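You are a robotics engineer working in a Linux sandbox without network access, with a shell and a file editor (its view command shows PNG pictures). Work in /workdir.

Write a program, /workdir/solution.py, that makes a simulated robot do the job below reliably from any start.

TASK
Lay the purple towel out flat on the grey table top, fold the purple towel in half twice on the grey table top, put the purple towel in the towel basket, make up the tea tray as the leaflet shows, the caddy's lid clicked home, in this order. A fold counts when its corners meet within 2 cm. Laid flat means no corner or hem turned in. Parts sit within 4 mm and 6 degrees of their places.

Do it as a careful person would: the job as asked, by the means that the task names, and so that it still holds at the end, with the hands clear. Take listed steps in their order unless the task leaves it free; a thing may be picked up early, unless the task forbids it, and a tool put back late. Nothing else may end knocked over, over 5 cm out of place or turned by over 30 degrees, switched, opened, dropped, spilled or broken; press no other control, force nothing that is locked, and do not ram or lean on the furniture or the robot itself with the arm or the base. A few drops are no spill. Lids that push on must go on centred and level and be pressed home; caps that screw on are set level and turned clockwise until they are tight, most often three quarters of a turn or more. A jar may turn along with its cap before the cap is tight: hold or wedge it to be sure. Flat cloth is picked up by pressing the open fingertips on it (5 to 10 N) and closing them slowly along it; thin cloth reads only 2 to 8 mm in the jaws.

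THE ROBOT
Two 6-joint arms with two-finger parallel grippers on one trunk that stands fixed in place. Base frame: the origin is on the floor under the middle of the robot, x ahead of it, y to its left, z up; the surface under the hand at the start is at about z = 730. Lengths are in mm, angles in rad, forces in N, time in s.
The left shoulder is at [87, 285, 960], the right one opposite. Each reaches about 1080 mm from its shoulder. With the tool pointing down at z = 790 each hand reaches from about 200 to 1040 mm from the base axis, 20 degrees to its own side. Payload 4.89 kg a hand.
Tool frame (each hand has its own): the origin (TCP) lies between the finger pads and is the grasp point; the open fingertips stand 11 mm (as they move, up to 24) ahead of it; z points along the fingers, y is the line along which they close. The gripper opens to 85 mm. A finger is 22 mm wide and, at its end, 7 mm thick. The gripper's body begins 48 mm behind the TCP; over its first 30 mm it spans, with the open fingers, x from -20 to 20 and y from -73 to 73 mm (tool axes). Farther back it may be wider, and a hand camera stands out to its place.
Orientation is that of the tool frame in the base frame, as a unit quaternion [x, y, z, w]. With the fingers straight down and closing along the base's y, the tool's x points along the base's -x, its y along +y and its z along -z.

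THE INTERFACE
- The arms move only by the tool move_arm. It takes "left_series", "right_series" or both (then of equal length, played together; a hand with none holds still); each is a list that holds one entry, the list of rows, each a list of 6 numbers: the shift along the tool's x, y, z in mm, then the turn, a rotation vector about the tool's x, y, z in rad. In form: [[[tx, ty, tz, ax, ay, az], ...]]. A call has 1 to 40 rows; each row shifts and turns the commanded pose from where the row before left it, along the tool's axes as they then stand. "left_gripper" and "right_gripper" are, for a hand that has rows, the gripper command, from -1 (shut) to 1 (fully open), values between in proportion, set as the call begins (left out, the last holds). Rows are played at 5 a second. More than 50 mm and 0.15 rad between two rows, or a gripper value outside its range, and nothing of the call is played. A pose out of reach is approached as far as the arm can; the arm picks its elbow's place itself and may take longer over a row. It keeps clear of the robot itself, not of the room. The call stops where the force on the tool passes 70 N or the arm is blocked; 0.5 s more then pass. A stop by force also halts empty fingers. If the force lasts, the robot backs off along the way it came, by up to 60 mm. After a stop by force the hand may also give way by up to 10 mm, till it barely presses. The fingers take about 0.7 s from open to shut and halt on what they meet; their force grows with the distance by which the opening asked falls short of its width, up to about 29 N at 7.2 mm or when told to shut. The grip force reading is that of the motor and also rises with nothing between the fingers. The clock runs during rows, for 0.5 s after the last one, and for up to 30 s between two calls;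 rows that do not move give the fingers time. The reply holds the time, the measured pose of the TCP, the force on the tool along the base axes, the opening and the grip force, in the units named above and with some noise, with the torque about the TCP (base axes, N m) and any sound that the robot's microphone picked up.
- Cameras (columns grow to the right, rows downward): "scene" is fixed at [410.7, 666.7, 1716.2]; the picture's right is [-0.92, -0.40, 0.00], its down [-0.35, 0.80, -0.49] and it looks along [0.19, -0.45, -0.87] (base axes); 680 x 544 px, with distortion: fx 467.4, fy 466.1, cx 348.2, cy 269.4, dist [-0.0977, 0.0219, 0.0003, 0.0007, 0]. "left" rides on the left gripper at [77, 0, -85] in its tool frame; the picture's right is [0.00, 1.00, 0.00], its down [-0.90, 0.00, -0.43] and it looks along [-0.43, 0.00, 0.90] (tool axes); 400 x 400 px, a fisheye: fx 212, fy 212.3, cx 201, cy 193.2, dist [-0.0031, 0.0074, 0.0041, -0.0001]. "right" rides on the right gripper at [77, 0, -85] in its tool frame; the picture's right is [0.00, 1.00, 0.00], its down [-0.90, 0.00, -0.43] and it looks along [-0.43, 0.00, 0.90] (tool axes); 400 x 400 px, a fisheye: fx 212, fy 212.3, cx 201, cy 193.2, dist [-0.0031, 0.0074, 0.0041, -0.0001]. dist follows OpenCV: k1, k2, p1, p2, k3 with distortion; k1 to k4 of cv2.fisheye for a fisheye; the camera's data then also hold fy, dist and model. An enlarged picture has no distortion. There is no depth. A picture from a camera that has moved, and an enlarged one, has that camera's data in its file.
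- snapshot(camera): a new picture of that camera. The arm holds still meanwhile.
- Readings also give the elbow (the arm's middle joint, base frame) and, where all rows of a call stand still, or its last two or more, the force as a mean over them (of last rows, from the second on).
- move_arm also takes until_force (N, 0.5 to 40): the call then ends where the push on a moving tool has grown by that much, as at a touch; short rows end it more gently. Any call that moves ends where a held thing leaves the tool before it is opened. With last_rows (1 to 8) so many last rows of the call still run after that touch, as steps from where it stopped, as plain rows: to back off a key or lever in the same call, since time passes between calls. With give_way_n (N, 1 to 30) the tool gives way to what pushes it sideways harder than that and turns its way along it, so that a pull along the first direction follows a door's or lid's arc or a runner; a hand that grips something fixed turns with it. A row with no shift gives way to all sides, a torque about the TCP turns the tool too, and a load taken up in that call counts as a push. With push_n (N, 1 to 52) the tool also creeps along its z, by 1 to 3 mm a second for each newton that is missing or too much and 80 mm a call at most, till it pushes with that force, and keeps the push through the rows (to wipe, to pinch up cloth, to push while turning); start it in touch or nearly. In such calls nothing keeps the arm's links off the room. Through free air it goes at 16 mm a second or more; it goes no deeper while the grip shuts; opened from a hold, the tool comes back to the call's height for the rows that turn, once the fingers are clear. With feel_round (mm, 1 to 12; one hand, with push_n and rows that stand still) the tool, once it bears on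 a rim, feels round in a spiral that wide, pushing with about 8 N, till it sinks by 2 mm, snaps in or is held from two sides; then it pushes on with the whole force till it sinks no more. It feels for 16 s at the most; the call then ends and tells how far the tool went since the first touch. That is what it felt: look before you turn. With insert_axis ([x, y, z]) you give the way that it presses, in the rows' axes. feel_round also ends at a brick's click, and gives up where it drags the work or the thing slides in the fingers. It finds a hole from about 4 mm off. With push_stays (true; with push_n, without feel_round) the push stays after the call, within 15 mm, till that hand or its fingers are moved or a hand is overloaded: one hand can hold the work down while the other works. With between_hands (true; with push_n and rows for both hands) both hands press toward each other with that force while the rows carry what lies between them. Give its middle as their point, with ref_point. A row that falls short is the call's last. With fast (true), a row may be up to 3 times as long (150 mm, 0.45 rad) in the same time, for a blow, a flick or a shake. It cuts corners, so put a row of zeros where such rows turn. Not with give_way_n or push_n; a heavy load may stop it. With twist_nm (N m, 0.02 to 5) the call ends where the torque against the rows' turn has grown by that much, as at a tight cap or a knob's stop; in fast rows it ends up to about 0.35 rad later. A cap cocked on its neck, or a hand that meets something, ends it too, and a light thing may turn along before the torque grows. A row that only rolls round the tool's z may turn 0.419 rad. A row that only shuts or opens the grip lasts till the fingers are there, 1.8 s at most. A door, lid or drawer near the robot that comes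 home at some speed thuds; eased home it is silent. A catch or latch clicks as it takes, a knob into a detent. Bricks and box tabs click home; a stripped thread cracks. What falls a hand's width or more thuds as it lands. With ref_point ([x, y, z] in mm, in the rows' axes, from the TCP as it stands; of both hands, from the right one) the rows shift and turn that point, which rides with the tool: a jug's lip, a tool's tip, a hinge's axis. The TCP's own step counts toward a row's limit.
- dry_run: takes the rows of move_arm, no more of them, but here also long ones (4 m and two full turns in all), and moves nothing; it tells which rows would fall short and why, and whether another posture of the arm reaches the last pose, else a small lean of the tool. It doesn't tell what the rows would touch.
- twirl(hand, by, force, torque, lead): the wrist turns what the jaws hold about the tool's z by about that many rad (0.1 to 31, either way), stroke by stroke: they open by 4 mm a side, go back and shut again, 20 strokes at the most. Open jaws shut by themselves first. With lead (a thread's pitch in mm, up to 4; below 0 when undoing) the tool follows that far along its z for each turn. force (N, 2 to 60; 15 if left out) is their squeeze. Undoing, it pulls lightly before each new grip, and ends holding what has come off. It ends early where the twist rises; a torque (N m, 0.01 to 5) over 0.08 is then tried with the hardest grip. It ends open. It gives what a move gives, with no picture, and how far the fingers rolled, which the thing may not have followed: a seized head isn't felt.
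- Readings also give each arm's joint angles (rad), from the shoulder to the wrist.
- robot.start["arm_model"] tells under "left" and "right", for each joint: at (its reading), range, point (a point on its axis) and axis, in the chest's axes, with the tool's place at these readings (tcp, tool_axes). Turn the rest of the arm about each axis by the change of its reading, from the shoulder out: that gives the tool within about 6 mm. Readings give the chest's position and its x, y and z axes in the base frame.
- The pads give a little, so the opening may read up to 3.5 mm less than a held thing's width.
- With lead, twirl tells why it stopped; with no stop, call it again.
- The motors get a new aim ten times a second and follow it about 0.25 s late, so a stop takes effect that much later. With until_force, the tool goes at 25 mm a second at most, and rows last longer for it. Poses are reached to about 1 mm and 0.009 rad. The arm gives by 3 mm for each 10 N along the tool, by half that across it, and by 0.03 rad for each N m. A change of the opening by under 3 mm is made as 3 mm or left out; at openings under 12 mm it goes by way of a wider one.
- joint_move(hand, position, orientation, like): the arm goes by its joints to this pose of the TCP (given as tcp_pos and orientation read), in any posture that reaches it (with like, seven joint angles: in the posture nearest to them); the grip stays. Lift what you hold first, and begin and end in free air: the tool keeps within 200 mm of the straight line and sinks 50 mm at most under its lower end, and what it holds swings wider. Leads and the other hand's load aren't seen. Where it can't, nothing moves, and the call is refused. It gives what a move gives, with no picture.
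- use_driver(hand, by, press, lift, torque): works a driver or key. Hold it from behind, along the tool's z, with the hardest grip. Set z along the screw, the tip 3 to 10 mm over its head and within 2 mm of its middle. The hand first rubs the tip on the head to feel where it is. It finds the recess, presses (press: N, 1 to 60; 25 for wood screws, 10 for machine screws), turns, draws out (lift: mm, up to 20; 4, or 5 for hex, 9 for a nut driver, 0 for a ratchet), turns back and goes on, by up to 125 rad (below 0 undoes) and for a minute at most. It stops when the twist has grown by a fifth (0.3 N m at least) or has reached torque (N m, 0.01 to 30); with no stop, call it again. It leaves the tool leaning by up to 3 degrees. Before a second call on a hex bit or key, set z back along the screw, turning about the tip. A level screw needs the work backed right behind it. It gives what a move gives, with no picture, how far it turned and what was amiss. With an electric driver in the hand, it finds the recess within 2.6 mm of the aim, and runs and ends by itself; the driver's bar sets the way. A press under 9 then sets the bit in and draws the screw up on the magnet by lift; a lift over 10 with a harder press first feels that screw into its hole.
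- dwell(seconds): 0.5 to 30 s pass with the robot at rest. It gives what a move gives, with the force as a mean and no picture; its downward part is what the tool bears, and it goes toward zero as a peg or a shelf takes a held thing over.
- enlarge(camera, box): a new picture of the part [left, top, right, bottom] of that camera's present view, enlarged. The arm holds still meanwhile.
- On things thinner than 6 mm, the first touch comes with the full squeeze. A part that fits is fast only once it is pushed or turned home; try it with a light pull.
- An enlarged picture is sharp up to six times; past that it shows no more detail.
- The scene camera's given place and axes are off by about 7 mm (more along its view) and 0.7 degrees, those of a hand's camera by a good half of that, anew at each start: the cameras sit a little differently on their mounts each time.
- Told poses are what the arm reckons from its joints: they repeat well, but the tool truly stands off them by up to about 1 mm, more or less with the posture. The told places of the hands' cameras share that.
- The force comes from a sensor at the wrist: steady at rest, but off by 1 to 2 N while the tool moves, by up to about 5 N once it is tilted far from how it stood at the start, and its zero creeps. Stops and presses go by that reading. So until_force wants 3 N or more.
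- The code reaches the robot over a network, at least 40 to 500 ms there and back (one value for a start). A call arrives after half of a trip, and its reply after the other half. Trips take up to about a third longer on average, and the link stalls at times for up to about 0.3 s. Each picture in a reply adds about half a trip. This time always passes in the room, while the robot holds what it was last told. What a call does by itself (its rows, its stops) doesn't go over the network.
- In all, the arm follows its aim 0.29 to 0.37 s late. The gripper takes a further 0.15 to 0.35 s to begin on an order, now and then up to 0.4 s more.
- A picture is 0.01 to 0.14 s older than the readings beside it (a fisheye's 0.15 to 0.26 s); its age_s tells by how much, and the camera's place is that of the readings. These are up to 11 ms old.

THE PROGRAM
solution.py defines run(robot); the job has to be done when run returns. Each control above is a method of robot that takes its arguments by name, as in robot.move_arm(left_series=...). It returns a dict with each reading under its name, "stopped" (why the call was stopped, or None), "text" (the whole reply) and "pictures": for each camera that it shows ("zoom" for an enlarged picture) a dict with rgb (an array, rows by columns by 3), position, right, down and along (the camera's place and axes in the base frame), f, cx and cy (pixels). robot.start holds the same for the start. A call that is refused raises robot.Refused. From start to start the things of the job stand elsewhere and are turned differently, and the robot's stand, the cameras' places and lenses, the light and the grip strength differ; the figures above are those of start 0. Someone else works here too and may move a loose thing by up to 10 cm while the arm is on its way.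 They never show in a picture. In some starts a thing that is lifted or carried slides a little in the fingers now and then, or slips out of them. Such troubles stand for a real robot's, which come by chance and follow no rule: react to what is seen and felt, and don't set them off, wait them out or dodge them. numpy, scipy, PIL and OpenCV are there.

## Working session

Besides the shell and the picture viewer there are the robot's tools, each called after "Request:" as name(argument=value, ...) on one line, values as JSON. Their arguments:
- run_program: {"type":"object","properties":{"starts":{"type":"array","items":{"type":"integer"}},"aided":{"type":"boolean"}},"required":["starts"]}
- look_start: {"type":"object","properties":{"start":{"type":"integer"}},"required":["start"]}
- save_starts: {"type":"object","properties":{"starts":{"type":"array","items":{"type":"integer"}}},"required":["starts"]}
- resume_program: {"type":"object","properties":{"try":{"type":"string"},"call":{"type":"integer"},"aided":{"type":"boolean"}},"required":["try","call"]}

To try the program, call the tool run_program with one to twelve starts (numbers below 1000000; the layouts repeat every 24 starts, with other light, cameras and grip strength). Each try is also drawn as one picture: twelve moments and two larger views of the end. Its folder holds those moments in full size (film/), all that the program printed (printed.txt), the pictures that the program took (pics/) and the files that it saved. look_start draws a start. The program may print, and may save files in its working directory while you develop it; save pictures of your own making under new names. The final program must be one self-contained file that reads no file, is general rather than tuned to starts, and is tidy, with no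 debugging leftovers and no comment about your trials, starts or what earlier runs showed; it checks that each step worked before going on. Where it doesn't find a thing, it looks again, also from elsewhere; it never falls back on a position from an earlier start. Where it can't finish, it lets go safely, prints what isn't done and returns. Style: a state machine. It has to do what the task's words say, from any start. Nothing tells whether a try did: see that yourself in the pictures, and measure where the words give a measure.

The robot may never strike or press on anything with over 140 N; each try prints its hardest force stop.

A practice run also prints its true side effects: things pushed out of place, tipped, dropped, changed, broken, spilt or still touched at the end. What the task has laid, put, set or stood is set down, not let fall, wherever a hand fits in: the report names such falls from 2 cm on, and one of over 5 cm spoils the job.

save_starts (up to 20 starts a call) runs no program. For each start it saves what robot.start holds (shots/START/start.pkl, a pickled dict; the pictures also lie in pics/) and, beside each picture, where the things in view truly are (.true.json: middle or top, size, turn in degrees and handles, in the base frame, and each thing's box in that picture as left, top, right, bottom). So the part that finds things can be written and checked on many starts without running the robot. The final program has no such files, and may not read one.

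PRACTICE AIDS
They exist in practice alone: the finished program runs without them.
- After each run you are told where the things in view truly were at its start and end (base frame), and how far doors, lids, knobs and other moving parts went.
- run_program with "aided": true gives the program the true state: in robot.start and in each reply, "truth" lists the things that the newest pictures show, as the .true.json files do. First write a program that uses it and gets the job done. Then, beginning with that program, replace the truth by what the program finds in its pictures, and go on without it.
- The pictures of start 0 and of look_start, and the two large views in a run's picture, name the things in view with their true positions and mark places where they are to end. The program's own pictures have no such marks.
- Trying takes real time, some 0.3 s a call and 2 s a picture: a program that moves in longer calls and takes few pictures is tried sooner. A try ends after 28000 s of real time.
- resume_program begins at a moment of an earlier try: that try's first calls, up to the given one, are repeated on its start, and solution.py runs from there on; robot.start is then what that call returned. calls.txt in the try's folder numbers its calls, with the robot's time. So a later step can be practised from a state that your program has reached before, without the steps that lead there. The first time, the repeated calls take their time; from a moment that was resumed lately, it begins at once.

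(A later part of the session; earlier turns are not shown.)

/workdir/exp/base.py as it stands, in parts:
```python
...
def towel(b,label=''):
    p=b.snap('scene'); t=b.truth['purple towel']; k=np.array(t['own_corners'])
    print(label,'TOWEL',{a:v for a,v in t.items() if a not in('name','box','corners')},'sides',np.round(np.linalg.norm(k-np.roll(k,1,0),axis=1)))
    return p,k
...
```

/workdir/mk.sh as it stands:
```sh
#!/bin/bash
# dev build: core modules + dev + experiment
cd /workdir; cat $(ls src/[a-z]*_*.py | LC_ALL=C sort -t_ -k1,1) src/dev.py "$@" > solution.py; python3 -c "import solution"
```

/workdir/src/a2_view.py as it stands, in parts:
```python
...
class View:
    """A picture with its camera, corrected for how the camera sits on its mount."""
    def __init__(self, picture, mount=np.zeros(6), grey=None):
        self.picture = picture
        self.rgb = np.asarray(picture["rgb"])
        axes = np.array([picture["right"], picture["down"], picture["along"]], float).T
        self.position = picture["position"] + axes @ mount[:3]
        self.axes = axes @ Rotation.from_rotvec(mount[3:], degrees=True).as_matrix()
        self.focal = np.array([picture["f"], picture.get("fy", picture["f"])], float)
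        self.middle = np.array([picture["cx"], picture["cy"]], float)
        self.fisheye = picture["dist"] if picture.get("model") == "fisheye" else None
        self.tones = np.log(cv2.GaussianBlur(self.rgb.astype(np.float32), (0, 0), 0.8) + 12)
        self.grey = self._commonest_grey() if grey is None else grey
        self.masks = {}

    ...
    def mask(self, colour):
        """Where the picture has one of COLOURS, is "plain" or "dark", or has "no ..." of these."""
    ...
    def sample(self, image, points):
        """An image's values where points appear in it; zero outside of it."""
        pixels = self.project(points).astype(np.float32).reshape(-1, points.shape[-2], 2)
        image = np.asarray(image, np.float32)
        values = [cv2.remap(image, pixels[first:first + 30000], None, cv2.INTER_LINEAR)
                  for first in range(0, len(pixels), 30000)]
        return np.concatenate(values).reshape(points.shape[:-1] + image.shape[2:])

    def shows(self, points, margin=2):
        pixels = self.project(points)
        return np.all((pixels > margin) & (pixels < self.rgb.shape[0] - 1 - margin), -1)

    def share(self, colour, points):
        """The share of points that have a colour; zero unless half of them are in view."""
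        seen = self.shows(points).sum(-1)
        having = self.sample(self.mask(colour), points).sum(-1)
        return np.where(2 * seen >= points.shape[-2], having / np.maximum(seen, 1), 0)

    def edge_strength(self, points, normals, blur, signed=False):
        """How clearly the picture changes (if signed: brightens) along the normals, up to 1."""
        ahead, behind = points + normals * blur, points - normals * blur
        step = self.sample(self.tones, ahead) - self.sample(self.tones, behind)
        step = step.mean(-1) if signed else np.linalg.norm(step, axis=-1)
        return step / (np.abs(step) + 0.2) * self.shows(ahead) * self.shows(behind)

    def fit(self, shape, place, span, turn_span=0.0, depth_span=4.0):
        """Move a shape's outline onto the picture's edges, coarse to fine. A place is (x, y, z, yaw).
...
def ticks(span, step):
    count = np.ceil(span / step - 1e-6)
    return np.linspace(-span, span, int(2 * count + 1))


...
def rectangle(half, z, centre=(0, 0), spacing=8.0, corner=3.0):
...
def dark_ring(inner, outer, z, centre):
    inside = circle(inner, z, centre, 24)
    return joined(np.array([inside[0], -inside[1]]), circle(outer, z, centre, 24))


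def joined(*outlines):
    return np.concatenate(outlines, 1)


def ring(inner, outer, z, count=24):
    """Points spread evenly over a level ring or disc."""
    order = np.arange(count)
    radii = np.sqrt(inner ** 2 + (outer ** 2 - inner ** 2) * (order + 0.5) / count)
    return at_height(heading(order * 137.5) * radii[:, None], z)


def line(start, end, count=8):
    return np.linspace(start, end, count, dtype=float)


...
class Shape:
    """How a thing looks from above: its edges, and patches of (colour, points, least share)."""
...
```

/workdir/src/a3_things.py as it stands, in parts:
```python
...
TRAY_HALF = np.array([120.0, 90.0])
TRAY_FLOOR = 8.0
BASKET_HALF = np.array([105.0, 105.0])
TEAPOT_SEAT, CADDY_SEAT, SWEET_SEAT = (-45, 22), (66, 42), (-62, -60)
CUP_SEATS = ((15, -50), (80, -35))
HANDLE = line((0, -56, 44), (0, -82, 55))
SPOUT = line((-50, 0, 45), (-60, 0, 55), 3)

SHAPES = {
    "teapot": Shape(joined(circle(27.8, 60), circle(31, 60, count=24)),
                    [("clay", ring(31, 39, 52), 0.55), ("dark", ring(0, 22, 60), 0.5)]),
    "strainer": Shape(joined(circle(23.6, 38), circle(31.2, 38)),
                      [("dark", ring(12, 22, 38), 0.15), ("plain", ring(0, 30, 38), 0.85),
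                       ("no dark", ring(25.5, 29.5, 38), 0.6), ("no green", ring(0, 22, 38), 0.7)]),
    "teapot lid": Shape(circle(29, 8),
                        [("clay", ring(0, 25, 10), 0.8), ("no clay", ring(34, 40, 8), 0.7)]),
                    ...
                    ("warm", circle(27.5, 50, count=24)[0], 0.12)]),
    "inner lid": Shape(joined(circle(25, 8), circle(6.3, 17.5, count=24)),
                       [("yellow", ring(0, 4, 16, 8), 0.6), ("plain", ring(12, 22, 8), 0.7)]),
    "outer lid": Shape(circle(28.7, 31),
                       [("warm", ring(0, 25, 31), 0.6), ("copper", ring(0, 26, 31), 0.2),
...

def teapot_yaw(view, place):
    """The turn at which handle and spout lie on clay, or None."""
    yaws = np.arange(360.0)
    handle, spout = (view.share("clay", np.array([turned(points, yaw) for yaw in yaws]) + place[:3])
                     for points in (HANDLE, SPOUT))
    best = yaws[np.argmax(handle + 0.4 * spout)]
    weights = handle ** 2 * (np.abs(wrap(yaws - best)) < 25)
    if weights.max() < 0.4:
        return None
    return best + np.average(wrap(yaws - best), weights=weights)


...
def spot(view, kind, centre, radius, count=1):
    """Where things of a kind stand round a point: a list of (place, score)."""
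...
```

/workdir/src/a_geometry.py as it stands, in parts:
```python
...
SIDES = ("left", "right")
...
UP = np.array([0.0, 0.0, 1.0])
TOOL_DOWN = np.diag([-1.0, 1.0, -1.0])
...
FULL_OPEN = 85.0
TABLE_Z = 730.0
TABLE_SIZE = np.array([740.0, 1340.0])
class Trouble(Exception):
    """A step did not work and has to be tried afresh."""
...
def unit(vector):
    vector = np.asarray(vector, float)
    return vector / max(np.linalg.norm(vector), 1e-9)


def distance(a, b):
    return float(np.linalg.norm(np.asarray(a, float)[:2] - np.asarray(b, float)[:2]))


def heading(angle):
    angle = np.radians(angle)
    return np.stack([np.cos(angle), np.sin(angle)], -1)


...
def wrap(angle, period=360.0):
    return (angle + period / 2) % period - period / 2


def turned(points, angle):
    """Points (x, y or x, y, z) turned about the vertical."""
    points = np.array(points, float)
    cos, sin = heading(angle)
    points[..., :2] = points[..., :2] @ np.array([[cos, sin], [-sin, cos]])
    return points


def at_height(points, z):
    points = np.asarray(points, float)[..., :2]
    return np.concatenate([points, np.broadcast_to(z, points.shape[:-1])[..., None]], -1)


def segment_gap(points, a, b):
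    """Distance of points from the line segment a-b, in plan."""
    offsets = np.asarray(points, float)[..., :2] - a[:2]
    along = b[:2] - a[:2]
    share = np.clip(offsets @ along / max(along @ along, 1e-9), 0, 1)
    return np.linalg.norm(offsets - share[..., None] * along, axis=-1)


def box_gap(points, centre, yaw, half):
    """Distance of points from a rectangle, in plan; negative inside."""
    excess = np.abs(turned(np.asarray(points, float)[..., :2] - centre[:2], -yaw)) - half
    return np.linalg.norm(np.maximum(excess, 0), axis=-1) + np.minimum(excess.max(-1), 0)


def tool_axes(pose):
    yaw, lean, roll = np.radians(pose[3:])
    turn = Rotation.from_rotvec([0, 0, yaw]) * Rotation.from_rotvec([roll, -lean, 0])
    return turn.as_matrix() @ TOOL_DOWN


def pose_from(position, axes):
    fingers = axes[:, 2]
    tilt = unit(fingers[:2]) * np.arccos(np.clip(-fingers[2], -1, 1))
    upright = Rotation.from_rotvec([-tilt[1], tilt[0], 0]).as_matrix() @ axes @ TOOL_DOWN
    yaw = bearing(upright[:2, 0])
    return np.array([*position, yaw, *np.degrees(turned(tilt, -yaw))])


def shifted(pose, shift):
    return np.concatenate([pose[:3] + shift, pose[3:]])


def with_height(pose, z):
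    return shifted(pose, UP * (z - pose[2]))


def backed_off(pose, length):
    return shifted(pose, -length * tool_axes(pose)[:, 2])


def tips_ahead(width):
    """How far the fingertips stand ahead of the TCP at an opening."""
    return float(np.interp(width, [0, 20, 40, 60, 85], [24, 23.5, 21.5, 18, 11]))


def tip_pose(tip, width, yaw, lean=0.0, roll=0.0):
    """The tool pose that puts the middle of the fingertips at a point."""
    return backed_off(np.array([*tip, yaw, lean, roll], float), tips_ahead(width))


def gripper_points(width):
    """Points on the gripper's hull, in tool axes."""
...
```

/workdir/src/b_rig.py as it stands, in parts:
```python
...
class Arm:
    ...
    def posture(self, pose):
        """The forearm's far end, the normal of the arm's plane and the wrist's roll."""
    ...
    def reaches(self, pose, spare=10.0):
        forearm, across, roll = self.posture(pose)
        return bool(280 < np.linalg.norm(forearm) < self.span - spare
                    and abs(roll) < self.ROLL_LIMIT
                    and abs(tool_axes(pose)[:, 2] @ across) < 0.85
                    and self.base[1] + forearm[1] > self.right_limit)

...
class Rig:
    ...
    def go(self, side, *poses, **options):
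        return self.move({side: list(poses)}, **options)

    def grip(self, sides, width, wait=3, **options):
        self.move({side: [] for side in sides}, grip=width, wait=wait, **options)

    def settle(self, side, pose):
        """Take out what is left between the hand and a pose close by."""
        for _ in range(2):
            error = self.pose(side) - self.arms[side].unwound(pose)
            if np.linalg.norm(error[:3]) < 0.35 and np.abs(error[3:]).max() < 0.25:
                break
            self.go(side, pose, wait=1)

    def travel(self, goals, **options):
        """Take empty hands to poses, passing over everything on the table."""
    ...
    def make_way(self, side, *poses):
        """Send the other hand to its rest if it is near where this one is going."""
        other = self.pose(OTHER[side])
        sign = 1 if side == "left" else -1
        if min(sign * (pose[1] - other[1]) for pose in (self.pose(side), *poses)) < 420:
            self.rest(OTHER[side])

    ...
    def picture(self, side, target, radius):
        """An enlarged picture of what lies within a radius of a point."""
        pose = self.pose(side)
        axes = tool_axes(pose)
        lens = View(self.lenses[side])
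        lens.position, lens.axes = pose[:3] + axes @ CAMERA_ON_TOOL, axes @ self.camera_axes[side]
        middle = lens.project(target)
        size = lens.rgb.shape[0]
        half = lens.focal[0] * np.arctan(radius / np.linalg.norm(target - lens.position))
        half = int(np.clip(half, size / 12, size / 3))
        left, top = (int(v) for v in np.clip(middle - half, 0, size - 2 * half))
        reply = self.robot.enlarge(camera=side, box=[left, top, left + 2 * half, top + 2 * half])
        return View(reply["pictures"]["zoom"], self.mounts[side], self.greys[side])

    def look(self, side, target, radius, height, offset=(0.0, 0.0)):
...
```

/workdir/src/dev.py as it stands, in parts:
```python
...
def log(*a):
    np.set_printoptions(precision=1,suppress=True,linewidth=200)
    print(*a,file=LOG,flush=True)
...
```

```bash
cd /workdir; python3 - <<'E'
s=open('src/a_geometry.py').read()
s=s.replace('''    turn = Rotation.from_rotvec([0, 0, yaw]) * Rotation.from_rotvec([roll, -lean, 0])
    return turn.as_matrix() @ TOOL_DOWN
''','''    return rotation([0, 0, yaw]) @ rotation([roll, -lean, 0]) @ TOOL_DOWN
''').replace('''def tool_axes(pose):''','''def rotation(vector):
    return cv2.Rodrigues(np.array(vector, float))[0]


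def tool_axes(pose):''').replace("Rotation.from_rotvec([-tilt[1], tilt[0], 0]).as_matrix()","rotation([-tilt[1], tilt[0], 0])")
s=s.replace('''def tips_ahead(''','''def carried(pose, start, end):
    """A pose moved along with a thing that goes from one place (x, y, z, yaw) to another."""
    turn = end[3] - start[3]
    return np.array([*(end[:3] + turned(pose[:3] - start[:3], turn)), pose[3] + turn, *pose[4:]])


def local_point(place, offset):
    """A point given in a thing's own frame, in the base frame."""
    return place[:3] + turned(offset, place[3])


def tips_ahead(''')
open('src/a_geometry.py','w').write(s)
s=open('src/a2_view.py').read()
s=s.replace("Rotation.from_rotvec(mount[3:], degrees=True).as_matrix()","rotation(np.radians(mount[3:]))")
open('src/a2_view.py','w').write(s)
s=open('src/a3_things.py').read()
s=s.replace("CUP_SEATS = ((15, -50), (80, -35))\n","CUP_SEATS = ((15, -50), (80, -35))\nTOWEL_SIDE = 316.0\n")
s=s.replace('''def teapot_yaw(''','''BRACKETS = joined(rectangle((45.3, 14.9), 2, spacing=4), rectangle((41, 10.9), 2, spacing=4) * [[[1]], [[-1]]])
SHAPES.update({
    "large ring": Shape(dark_ring(29.5, 33.9, 2, (0, 0)), [], signed=True),
    "small ring": Shape(dark_ring(19.2, 23.5, 2, (0, 0)), [], signed=True),
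    "brackets": Shape(BRACKETS[:, np.abs(BRACKETS[0, :, 0]) > 22], [], signed=True, least_score=0.15),
})


@dataclass
class Build:
    """A part's bulk as upright discs (x, y, radius, height), and how the fingers hold it."""

    discs: list
    tip_z: float
    width: float


BUILDS = {
    "teapot": Build([(0, 0, 45, 52), (0, 0, 32, 60), (-54, 0, 11, 62),
                     (0, -54, 11, 54), (0, -66, 12, 60), (0, -77, 13, 66)], 45, 22),
    "strainer": Build([(0, 0, 32, 38)], 34, 62),
    "teapot lid": Build([(0, 0, 29, 14), (0, 0, 9, 29)], 19, 15.6),
    "caddy": Build([(0, 0, 29, 64)], 30, 58),
    "inner lid": Build([(0, 0, 25, 8), (0, 0, 7, 18)], 9, 12.9),
    "outer lid": Build([(0, 0, 29, 31)], 15, 56.7),
    "cup": Build([(0, 0, 28, 56)], 36, 55),
    "sweet": Build([(x, 0, 12.5, 17) for x in (-30, -15, 0, 15, 30)], 9, 20),
}


@dataclass
class Step:
    """A step of the leaflet: what goes where on the tray, how high, and into what."""

    kind: str
    seat: tuple
    z: float
    socket: str
    socket_z: float = TRAY_FLOOR


LEAFLET = [
    Step("teapot", TEAPOT_SEAT, TRAY_FLOOR, "large ring"),
    Step("strainer", TEAPOT_SEAT, 32, "teapot"),
    Step("teapot lid", TEAPOT_SEAT, 63, "strainer", 32),
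    Step("caddy", CADDY_SEAT, TRAY_FLOOR, "large ring"),
    Step("inner lid", CADDY_SEAT, 66, "caddy"),
    Step("outer lid", CADDY_SEAT, 58, "inner lid", 66),
    Step("cup", CUP_SEATS[0], TRAY_FLOOR, "small ring"),
    Step("cup", CUP_SEATS[1], TRAY_FLOOR, "small ring"),
    Step("sweet", SWEET_SEAT, TRAY_FLOOR, "brackets"),
]


def teapot_yaw(''')
s+='''def confirm(view, kind, place, span=8.0, turn_span=0.0):
    """The exact place of a thing that is expected close to a place, or None."""
    shape = SHAPES[kind]
    place, score, _ = view.fit(shape, place, span, turn_span)
    for colour, points, least in shape.patches[:1]:
        if view.share(colour, local_point(place, points)) < 0.7 * least:
            return None
    return place if score > shape.least_score else None


def towel_outline(view, centre, z, tray):
    """The outline of the largest purple patch and whether all of it is in view."""
    axis = ticks(330, 1.5)
    points = at_height(np.stack(np.meshgrid(axis, axis), -1) + centre[:2], z)
    purple = (view.sample(view.mask("purple"), points) > 0.5) & (box_gap(points, tray, tray[3], TRAY_HALF) > 0)
    purple = cv2.morphologyEx(purple.astype(np.uint8), cv2.MORPH_OPEN, np.ones((2, 2), np.uint8), anchor=None)
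    purple = cv2.morphologyEx(purple, cv2.MORPH_CLOSE, np.ones((5, 5), np.uint8))
    contours, _ = cv2.findContours(purple, cv2.RETR_EXTERNAL, cv2.CHAIN_APPROX_NONE)
    contour = max(contours, key=cv2.contourArea, default=None)
    if contour is None or cv2.contourArea(contour) * 1.5 ** 2 < 60 ** 2:
        return None, False
    outline = points[contour[:, 0, 1], contour[:, 0, 0]]
    return outline[:, :2], bool(view.shows(outline, 4).all())


def area(outline):
    return cv2.contourArea(outline.astype(np.float32))


def depth_inside(outline, points):
    """How far points lie inside an outline; negative outside."""
    contour = outline.astype(np.float32)
    return np.array([cv2.pointPolygonTest(contour, (float(x), float(y)), True) for x, y in points])


'''
s=s.replace("""    purple = cv2.morphologyEx(purple.astype(np.uint8), cv2.MORPH_OPEN, np.ones((2, 2), np.uint8), anchor=None)
    purple = cv2.morphologyEx(purple, cv2.MORPH_CLOSE""","""    purple = cv2.morphologyEx(purple.astype(np.uint8), cv2.MORPH_CLOSE""")
open('src/a3_things.py','w').write(s)
E
cat > src/a4_world.py <<'E'
# --------------------------------------------------------------------- world

@dataclass(eq=False)
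class Part:
    kind: str
    place: np.ndarray
    step: Step = None

    def discs(self):
        discs = np.array(BUILDS[self.kind].discs, float)
        discs[:, :2] = turned(discs[:, :2], self.place[3]) + self.place[:2]
        discs[:, 3] += self.place[2]
        return discs


def wall_discs(place, half, height):
    points = local_point(place, rectangle(half - 3, height, spacing=9, corner=0)[0])
    return np.insert(points, 2, 5.0, axis=1)


class World:
    """Where everything was last seen."""

    LEAFLET_DEPTH = 478.0

    def __init__(self):
        self.front = self.left = self.right = None
        self.tray = self.basket = self.towel = None
        self.parts = []

    def loose_parts(self):
        return [part for part in self.parts if part.step is None]

    def seat(self, step):
        return np.array([*local_point(self.tray, (*step.seat, step.z)), self.tray[3]])

    def towel_discs(self):
        if self.towel is None:
            return np.zeros((0, 4))
        low, high = self.towel.min(0), self.towel.max(0)
        grid = np.mgrid[low[0]:high[0]:20, low[1]:high[1]:20].reshape(2, -1).T
        inside = grid[depth_inside(self.towel, grid) > 4]
        return np.array([(x, y, 14, TABLE_Z + 45) for x, y in inside]).reshape(-1, 4)

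    def discs(self, without=None):
        """Everything on the table as upright discs (x, y, radius, top)."""
        return np.concatenate([wall_discs(self.tray, TRAY_HALF, 20),
                               wall_discs(self.basket, BASKET_HALF, 28), self.towel_discs(),
                               *[part.discs() for part in self.parts if part is not without]])

    def clearance(self, discs, pose, width):
        """The gripper's least gap to the discs, the table and the leaflet; height counts triple."""
        points = pose[:3] + gripper_points(width) @ tool_axes(pose).T
        discs = discs[np.linalg.norm(discs[:, :2] - pose[:2], axis=1) < 260]
        beside = np.linalg.norm(points[:, None, :2] - discs[:, :2], axis=-1) - discs[:, 2]
        gap = np.maximum(beside, 3 * (points[:, None, 2] - discs[:, 3])).min(initial=99)
        heights = points[:, 2] - TABLE_Z
        before = self.front + self.LEAFLET_DEPTH + 0.35 * heights - points[:, 0]
        aside = np.abs(points[:, 1] - (self.left + self.right) / 2) - 330
        return min(gap, 3 * heights.min(), np.maximum(before, aside).min() + 10,
                   points[:, 1].min() - self.right + 30)

    def room(self, discs, spots):
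        """How much bare table there is round each spot."""
        gaps = (np.linalg.norm(spots[:, None, :2] - discs[:, :2], axis=-1) - discs[:, 2]).min(1)
        x, y = spots[:, 0], spots[:, 1]
        return np.min([gaps, box_gap(spots, self.tray, self.tray[3], TRAY_HALF),
                       box_gap(spots, self.basket, self.basket[3], BASKET_HALF),
                       x - self.front + 18, self.front + self.LEAFLET_DEPTH - x + 10,
                       self.left - y + 18, y - self.right + 18], 0)


E
cat > src/c_survey.py <<'E'
# -------------------------------------------------------------------- survey

class Surveyor:
    """Finds the table and the things on it with the hands' cameras."""

    ROUND_KINDS = ("cup", "caddy", "outer lid", "teapot lid", "strainer", "inner lid")

    def __init__(self, rig, world):
        self.rig, self.world = rig, world
        self.calibrated = set()

    def find_table(self):
        """The front and left edges; the rest follows from the table's size."""
        for target in ((540, 660), (540, 520), (540, 800), (640, 660), (440, 660)):
            self.rig.greys["left"] = None
            view = self.rig.look("left", np.array(target), 230, 430)
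            across = ticks(230, 1.0)
            front = self._edge(view, [line((x, target[1] - 200, TABLE_Z), (x, target[1] - 90, TABLE_Z), 20)
                                      for x in target[0] + across], np.array([1, 0, 0]))
            if front is None:
                continue
            left = self._edge(view, [line((front[0] + 20, y, TABLE_Z), (front[0] + 150, y, TABLE_Z), 20)
                                     for y in target[1] + across], np.array([0, -1, 0]))
            if left is not None:
                self.world.front, self.world.left = front[0], left[1]
                self.world.right = left[1] - TABLE_SIZE[1]
                self.rig.arms["right"].right_limit = self.world.right + 30
                return
        raise Trouble("the table's corner was not found")

    @staticmethod
    def _edge(view, lines, inward):
        lines = np.array(lines)
        bare = [view.share("plain", lines + inward * depth) * view.share("no dark", lines + inward * depth)
                for depth in (5, 12, -5, -12)]
        scores = view.edge_strength(lines, inward, 1.5).mean(-1) * (np.mean(bare[:2], 0) - np.mean(bare[2:], 0))
        return lines[scores.argmax(), 0] if scores.max() > 0.15 else None

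    def sweep(self, nudge):
        """Pictures of the whole table, as (hand, picture, target)."""
        world, shots = self.world, []
        for column, y in enumerate(np.linspace(world.left - 140, world.right + 140, 5)):
            side = "left" if y > 0 else "right"
            for depth in (130, 400)[::1 if column % 2 == 0 else -1]:
                target = np.array([world.front + depth, y, TABLE_Z])
                view = self.rig.look(side, target, 215, 420 - abs(nudge), (0, nudge))
                if self.rig.greys[side] is None:
                    self.rig.greys[side] = view.grey
                shots.append((side, view.picture, target))
        return shots

    def candidates(self, shots, kinds, z=TABLE_Z):
        """Every likely sighting on the table as (score, kind, place), best first."""
        world, found = self.world, []
        for side, picture, target in shots:
            view = self.rig.view(side, picture)
            for kind in kinds:
                for place, score in spot(view, kind, at_height(target, z), 250, 2):
                    if 0 < place[0] - world.front < 570 and world.right < place[1] < world.left:
                        found.append((score, kind, place))
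        return sorted(found, key=lambda sighting: -sighting[0])

    def calibrate(self, side, sightings):
        """Learn how a camera sits on its hand by seeing one part from several sides."""
        arm = self.rig.arms[side]
        stations = [(0, 0, 0, 875), (90, 40, -60, 875), (150, 20, 50, 875), (-90, 0, 0, 875), (-60, 30, 0, 1040)]

        def poses(place):
            found = []
            for yaw, x, y, z in stations:
                choices = (np.array([*(place[:2] + turned((x + dx, y + dy), yaw)), z, yaw, 0, 0])
                           for dx, dy in ((0, 0), (0, 70), (0, -70), (70, 0), (70, 70), (70, -70)))
                found += [pose for pose in choices if arm.reaches(pose)][:1]
            return found

        ranked = sorted((sighting for sighting in sightings if sighting[0] > 0.45),
                        key=lambda sighting: -len(poses(sighting[2])))
        for _, kind, place in ranked[:3]:
            seen = []
            for pose in poses(place):
                self.rig.make_way(side, pose)
                self.rig.travel({side: pose}, wait=3)
                middle = place[:3] + UP * SHAPES[kind].outline[0, :, 2].mean()
                view = View(self.rig.picture(side, middle, 60).picture)
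                fitted, score, depth = view.fit(SHAPES[kind], place, 20, depth_span=12)
                if score > 0.25:
                    point = at_height(fitted, middle[2])
                    seen.append((view, point + unit(point - view.position) * depth))
            if len(seen) >= 3:
                mount, misfit = self._solve_mount(seen, middle[2])
                if misfit < 3:
                    self.rig.mounts[side] = mount
                    self.calibrated.add(side)
                    return
        raise Trouble(f"the {side} camera could not be calibrated")

    @staticmethod
    def _solve_mount(seen, z):
        def misfits(unknowns):
            mount, point = unknowns[:6], at_height(unknowns[6:], z)
            parts = [mount[:3] / 4.0, mount[3:] / 0.45]
            for view, sighted in seen:
                measured = (sighted - view.position) @ view.axes
                expected = ((point - view.position) @ view.axes - mount[:3]) @ rotation(np.radians(mount[3:]))
                far = np.linalg.norm(expected)
                parts += [(unit(measured) * far - expected) / 0.4, [(np.linalg.norm(measured) / far - 1) / 0.012]]
            return np.concatenate(parts)

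        result = least_squares(misfits, [0] * 6 + list(seen[0][1][:2]), loss="soft_l1")
        return result.x[:6], np.abs(result.fun[6:]).max()

    def survey(self):
        """Find the tray, the basket, the towel and all loose parts. Gives the kinds not found."""
        world, shots = self.world, []
        if world.front is None:
            self.find_table()
        for nudge in (0, 90):
            shots += self.sweep(nudge)
            for side in set(SIDES) - self.calibrated:
                self.calibrate(side, self.candidates(shots, self.ROUND_KINDS))
            missing = self._read(shots)
            if not missing:
                break
        if {"tray", "basket"} & set(missing):
            raise Trouble("not found: " + ", ".join(missing))
        return missing

    def _read(self, shots):
        world = self.world
        for kind in ("tray", "basket"):
            sightings = self.candidates(shots, [kind])
            if not sightings:
                return [kind]
            setattr(world, kind, sightings[0][2])
        outlines = [towel_outline(self.rig.view(side, picture), target, TABLE_Z + 8, world.tray)[0]
                    for side, picture, target in shots]
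        world.towel = max((outline for outline in outlines if outline is not None), key=area, default=None)
        world.parts = [part for part in world.parts if part.step is not None]
        wanted = [step.kind for step in LEAFLET if all(part.step is not step for part in world.parts)]
        for z, on_tray in ((TABLE_Z, False), (TABLE_Z + TRAY_FLOOR, True)):
            for score, kind, place in self.candidates(shots, set(wanted), z):
                if (kind in wanted and score > (0.5 if on_tray else 0.36)
                        and (box_gap(place, world.tray, world.tray[3], TRAY_HALF) < 0) == on_tray
                        and all(distance(place, part.place) > 36 for part in world.parts)):
                    world.parts.append(Part(kind, place))
                    wanted.remove(kind)
        return wanted + ["towel"] * (world.towel is None)

    def measure(self, kind):
        """A close look at the tray or the basket."""
        place = getattr(self.world, kind)
        view = self.rig.look(self.rig.nearer(place), place, 170, 310)
        found = confirm(view, kind, place, 12, 3)
        if found is None:
            raise Trouble(f"the {kind} is not where it was")
        setattr(self.world, kind, found)
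        return view


E
python3 - <<'E'
s=open('/workdir/src/b_rig.py').read()
s=s.replace('''        return View(reply["pictures"]["zoom"], self.mounts[side], self.greys[side])
''','''        return self.view(side, reply["pictures"]["zoom"])

    def view(self, side, picture):
        return View(picture, self.mounts[side], self.greys[side])

    def nearer(self, point):
        return min(SIDES, key=lambda side: distance(self.arms[side].base, point))
''')
open('/workdir/src/b_rig.py','w').write(s)
E
cat > src/d_plan.py <<'E'
# ------------------------------------------------------------------ planning

LIFT = 115.0


@dataclass
class Grasp:
    """A way to hold a part: the tool's pose with the part at the origin."""

    pose: np.ndarray
    steady: bool
    cost: float = 0.0

    def at(self, place):
        return carried(self.pose, np.zeros(4), place)


@dataclass
class Move:
    part: Part
    side: str
    grasp: Grasp
    target: np.ndarray


def grasps(kind):
    """All ways to hold a kind of part. Only steady ones are exact enough for the tray."""
    build, found = BUILDS[kind], []
    if kind == "teapot":
        # Leaning along the handle, the fingertips prop the belly and the pot stays level.
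        for lean, roll, flip in product((42, 25, 0, -25), (0, 20, -20, 35, -35), (1, -1)):
            pose = np.array([0, -62, build.tip_z + 1, 90 * flip, lean * flip, roll])
            steady = lean == 42 and roll == 0
            found.append(Grasp(backed_off(pose, tips_ahead(build.width) - 19), steady, 42 - lean + abs(roll) * 1.5))
        return found
    yaws = (0, 180, 20, -20, 160, 200, 35, -35, 145, 215) if kind == "sweet" else range(0, 360, 15)
    for yaw, lean in product(yaws, (0, 15, -15, 25, -25, 35, -35, 45, -45)):
        # The low corner of a leaning fingertip takes the place of its middle.
        sine = np.sin(np.radians(lean))
        tip = at_height(heading(yaw) * 6 * np.sign(lean), build.tip_z + 11 * abs(sine))
        askew = abs(wrap(yaw, 180)) if kind == "sweet" else 0
        for offset in ((-22, 0) if kind == "sweet" and not askew else (0,)):
            steady = not lean and (kind != "sweet" or offset < 0)
            found.append(Grasp(tip_pose(tip + [offset, 0, 0], build.width, yaw, lean), steady,
                               abs(lean) + 1.5 * askew + 5 * (offset < 0)))
    return found


def openings(kind):
    """How wide the jaws open to take a part and to let go of it."""
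    width = BUILDS[kind].width
    return min(width + {"teapot": 26, "sweet": 36}.get(kind, 22), FULL_OPEN), width + (7 if kind == "sweet" else 11)


class Planner:
    """Chooses the hand, the grasp and the spot for moving a part."""

    def __init__(self, rig, world):
        self.rig, self.world = rig, world

    def _cost(self, side, pose, width, discs, picking):
        """What a pose costs, or None if it is out of reach or too tight."""
        arm = self.rig.arms[side]
        above = [shifted(pose, UP * LIFT)] + [backed_off(pose, LIFT)] * picking
        if not all(arm.reaches(each) for each in (pose, *above)):
            return None
        approach = (0, 25, 60) if picking and pose[4:].any() else (0,)
        gap = min(self.world.clearance(discs, backed_off(pose, back), width) for back in approach)
        return None if gap < 3 + 2 * picking else 0.08 * abs(arm.posture(pose)[2]) - 1.5 * min(gap, 18)

    def picks(self, part, place, discs, steady_only):
        """The ways to take a part from a place as (cost, hand, grasp), cheapest first."""
        found = []
        for side, grasp in product(SIDES, grasps(part.kind)):
            if grasp.steady or not steady_only:
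                cost = self._cost(side, grasp.at(place), openings(part.kind)[0], discs, True)
                if cost is not None:
                    found.append((cost + grasp.cost, side, grasp))
        return sorted(found, key=lambda pick: pick[0])

    def _best_move(self, part, picks, target, discs):
        """The cheapest pick that can also put the part on a target; round parts may turn."""
        round_part = part.kind not in ("teapot", "sweet")
        moves, tried = [], set()
        for pick_cost, side, grasp in picks:
            if round_part and (side, grasp.pose[4]) in tried:
                continue
            tried.add((side, grasp.pose[4]))
            for yaw in np.arange(0, 360, 10) if round_part else [target[3]]:
                place = np.array([*target[:3], yaw])
                cost = self._cost(side, grasp.at(place), openings(part.kind)[1], discs, False)
                if cost is not None:
                    turn = abs(wrap(yaw - part.place[3]))
                    moves.append((pick_cost + cost + 0.02 * turn, Move(part, side, grasp, place)))
            if moves and (round_part or len(moves) > 3):
                break
        return min(moves, key=lambda move: move[0], default=(0, None))[1]

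    def to_seat(self, part, seat, start=None):
        discs = self.world.discs(without=part)
        return self._best_move(part, self.picks(part, part.place if start is None else start, discs, True), seat, discs)

    def to_spot(self, part, keep_out=None, seat=None):
        """A move to bare table, outside a region; if a seat is given, to where it is one move away."""
        world = self.world
        discs = world.discs(without=part)
        picks = self.picks(part, part.place, discs, False)
        grid = np.mgrid[world.front:world.front + world.LEAFLET_DEPTH:20, world.right:world.left:20]
        spots = grid.reshape(2, -1).T
        radius = {"teapot": 92, "sweet": 42}.get(part.kind, 30)
        room = world.room(discs, spots) - radius
        usable = room > (12 if part.kind == "teapot" else 30)
        if keep_out is not None:
            usable &= keep_out(spots) > radius
        tray_arm = self.rig.arms[self.rig.nearer(world.tray)]
        stretch = np.linalg.norm(spots - tray_arm.base[:2], axis=1)
        costs = (np.linalg.norm(spots - part.place[:2], axis=1) * 0.3 - 2 * np.minimum(room, 48)
                 + 250 * (stretch > 880) + np.maximum(stretch - 780, 0))
        turns = sorted(range(-180, 180, 20), key=abs) if part.kind in ("teapot", "sweet") else [0]
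        reach = {side: self.rig.arms[side].base[:2] for _, side, _ in picks}
        tried = []
        for spot_ in spots[usable][np.argsort(costs[usable])]:
            if (all(distance(spot_, base) > 1050 for base in reach.values())
                    or any(distance(spot_, other) < 35 for other in tried)):
                continue
            tried.append(spot_)
            for turn in turns:
                target = np.array([*spot_, TABLE_Z, part.place[3] + turn])
                move = self._best_move(part, picks[:40], target, discs)
                if move and (seat is None or self.to_seat(part, seat, move.target)):
                    return move
            if len(tried) > 80:
                break
        return None


E
cat > src/e_parts.py <<'E'
# --------------------------------------------------------------------- parts

class Mover:
    """Takes parts from one place to another."""

    def __init__(self, rig, world):
        self.rig, self.world = rig, world
        self.holding = None

    def pick(self, move):
        rig, part, side = self.rig, move.part, move.side
        build = BUILDS[part.kind]
        hover = backed_off(move.grasp.at(part.place), LIFT)
        rig.make_way(side, hover)
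        rig.travel({side: hover}, grip=openings(part.kind)[0], wait=3)
        view = rig.picture(side, part.place[:3] + UP * 25, 110 if part.kind == "teapot" else 70)
        found = [place for place, _ in spot(view, part.kind, part.place, 16)]
        if not found and part.place[2] > TABLE_Z + 1:
            found = [place for place in [confirm(view, part.kind, part.place)] if place is not None]
        if not found:
            raise Trouble(f"the {part.kind} is not where it was")
        if SHAPES[part.kind].period == 0 and part.kind != "teapot":
            found[0][3] = part.place[3]
        turn = abs(wrap(found[0][3] - part.place[3]))
        part.place = found[0]
        if turn > 12:
            raise Trouble(f"the {part.kind} is turned otherwise than was thought")
        pose = move.grasp.at(part.place)
        rig.go(side, backed_off(pose, 55))
        if rig.go(side, pose, until_force=6):
            rig.go(side, backed_off(rig.pose(side), 50))
            raise Trouble(f"the fingers met something on the way to the {part.kind}")
        rig.settle(side, pose)
        rig.grip([side], 0, wait=5)
        if abs(rig.width(side) - build.width) > 4.5:
            raise Trouble(f"the {part.kind} is not properly between the fingers")
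        self.holding = move
        rig.go(side, shifted(pose, UP * 25), speed=60)
        rig.go(side, with_height(pose, self.carry_height(move)))

    def carry_height(self, move):
        """The tool's height at which the part passes over all that is on the way."""
        discs = self.world.discs(without=move.part)
        near = segment_gap(discs, move.part.place, move.target) < discs[:, 2] + 170
        foot = discs[near, 3].max(initial=TABLE_Z + 64) + 16
        swing = 36 * (move.part.kind == "teapot" and not move.grasp.steady)
        return max(foot, move.target[2] + 45) + swing + move.grasp.pose[2]

    def carry(self, move):
        """Bring the part to where the camera sees past it onto its target."""
        pose = with_height(move.grasp.at(move.target), self.carry_height(move))
        aside = at_height(heading(pose[3]), 0.0)
        peek = next((each for each in (shifted(pose, aside * shift) for shift in (55, 30))
                     if not pose[4] and self.rig.arms[move.side].reaches(each)), pose)
        self.rig.make_way(move.side, peek)
        self.rig.go(move.side, peek, speed=170, wait=3)
        if abs(self.rig.width(move.side) - BUILDS[move.part.kind].width) > 7:
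            self.holding = None
            raise Trouble(f"the {move.part.kind} has slipped out")

    def hold_now(self, move):
        """The grasp as it is by now: a part may have slid in the fingers."""
        side, kind = move.side, move.part.kind
        pose = self.rig.pose(side)
        expected = carried(np.zeros(6), move.grasp.pose, pose)[:4]
        middle = expected[:3] + UP * SHAPES[kind].outline[0, :, 2].mean()
        view = self.rig.picture(side, middle, 55)
        place, score, depth = view.fit(SHAPES[kind], expected, 10, 4 * (kind == "sweet"), 8)
        place[:3] += unit(middle - view.position) * depth
        NOTE("in hand", kind, turned(place[:3] - expected[:3], -pose[3]), place[3] - expected[3], depth, score)
        if score < 0.2 or np.linalg.norm(place[:3] - expected[:3]) < 3:
            return move.grasp
        return Grasp(carried(pose, place, np.zeros(4)), True)

    def lower(self, side, pose, guarded=30.0):
        """Go down to a pose until the part touches. Gives how far above the pose that was."""
        rig = self.rig
        if not rig.go(side, shifted(pose, UP * 7), until_force=4) if guarded else False:
            pass
        return rig.pose(side)[2] - pose[2]

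    def touch_down(self, side, pose, start=22.0):
        """Lower a part from above a pose until it touches. Gives how far above the pose that was."""
        rig = self.rig
        rig.go(side, shifted(pose, UP * start), speed=120)
        rig.settle(side, shifted(pose, UP * start))
        if not rig.go(side, shifted(pose, -UP * 8), speed=14, until_force=4):
            raise Trouble("the part found nothing to stand on")
        return rig.pose(side)[2] - pose[2]

    def release(self, move, place):
        rig, side = self.rig, move.side
        rig.grip([side], openings(move.part.kind)[1], wait=4)
        self.holding = None
        move.part.place = np.array(place)
        rig.go(side, shifted(rig.pose(side), UP * 30), speed=80)
        rig.go(side, with_height(rig.pose(side), rig.SAFE_Z))

    def park(self, move):
        """Set a part on a bare spot of the table."""
        rig, side = self.rig, move.side
        self.pick(move)
        self.carry(move)
        view = rig.picture(side, move.target[:3], 80)
        if view.share("plain", move.target[:3] + ring(0, 34, 0, 60)) < 0.6:
            raise Trouble("the spot for a part is no longer free")
        self.set_down(move, move.target)

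    def set_down(self, move, place):
        pose = move.grasp.at(place)
        self.rig.go(move.side, with_height(pose, self.rig.pose(move.side)[2]))
        early = self.touch_down(move.side, pose, 55 if move.part.kind == "teapot" else 22)
        NOTE("set down", move.part.kind, early)
        self.release(move, place)

    def put_back(self):
        """After trouble, set a part that is still held back where it came from."""
        move = self.holding
        if move and self.rig.width(move.side) > BUILDS[move.part.kind].width - 7:
            here = self.rig.pose(move.side)
            self.rig.go(move.side, with_height(here, max(here[2], self.carry_height(move))), speed=80)
            self.set_down(move, move.part.place)
        self.holding = None

    def seat(self, move, step):
        """Set a part into its place on the tray."""
        rig, side = self.rig, move.side
        self.pick(move)
        self.carry(move)
        grasp = self.hold_now(move)
        socket = np.array([*move.target[:2], TABLE_Z + step.socket_z, self.world.tray[3]])
        view = rig.picture(side, socket[:3] + UP * SHAPES[step.socket].outline[0, :, 2].mean(), 65)
        socket = confirm(view, step.socket, socket)
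        if socket is None:
            raise Trouble(f"the place for the {step.kind} is not where it was")
        NOTE("socket", step.socket, socket[:2] - move.target[:2])
        place = np.array([*socket[:2], *move.target[2:]])
        pose = grasp.at(place)
        if step.kind == "sweet":
            # The teapot's handle overhangs this place: come down beside it and slide under.
            beside = shifted(pose, turned((0, -20, 17), place[3]))
            rig.go(side, with_height(beside, rig.pose(side)[2]))
            if rig.go(side, beside, shifted(pose, UP * 17), until_force=4):
                raise Trouble("the sweet met something on its way under the handle")
            early = self.touch_down(side, pose, 17)
        else:
            rig.go(side, with_height(pose, rig.pose(side)[2]))
            early = self.touch_down(side, pose, 42 if step.kind == "strainer" else 24)
        NOTE("seated", step.kind, early)
        if step.kind == "outer lid":
            rig.grip([side], 0, wait=6, push_n=25)
            NOTE("pressed", rig.pose(side)[2] - pose[2], "snap" in rig.reading["text"])
        self.release(move, place)


E
python3 - <<'E'
s=open('/workdir/src/e_parts.py').read()
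a=s.index("    def lower("); b=s.index("    def touch_down(")
open('/workdir/src/e_parts.py','w').write(s[:a]+s[b:])
E
cat >> src/dev.py <<'E'
def NOTE(*a): log('  *',*[round(float(x),2) if isinstance(x,(float,np.floating)) else x for x in a])
NAMES={'teapot':'clay teapot','strainer':'tea strainer','teapot lid':'clay teapot lid','caddy':'copper caddy','inner lid':'inner caddy lid','outer lid':'outer caddy lid','cup':'celadon cup','sweet':'wrapped sweet','tray':'lacquer tea tray','basket':'towel basket'}
def true_place(spy,kind,near):
    L=spy.truth.get(NAMES[kind])
    if not L: return None
    t=min(L,key=lambda t:distance(t['centre'],near)); c=np.array(t['centre'][:2],float)
    if kind=='teapot': c-=turned([-10,-21.5],t['yaw'])
    return np.array([*c,t['foot_top_z'][0],t['yaw'],t['tilt']])
E
./mk.sh
```

```text
(no output)
```

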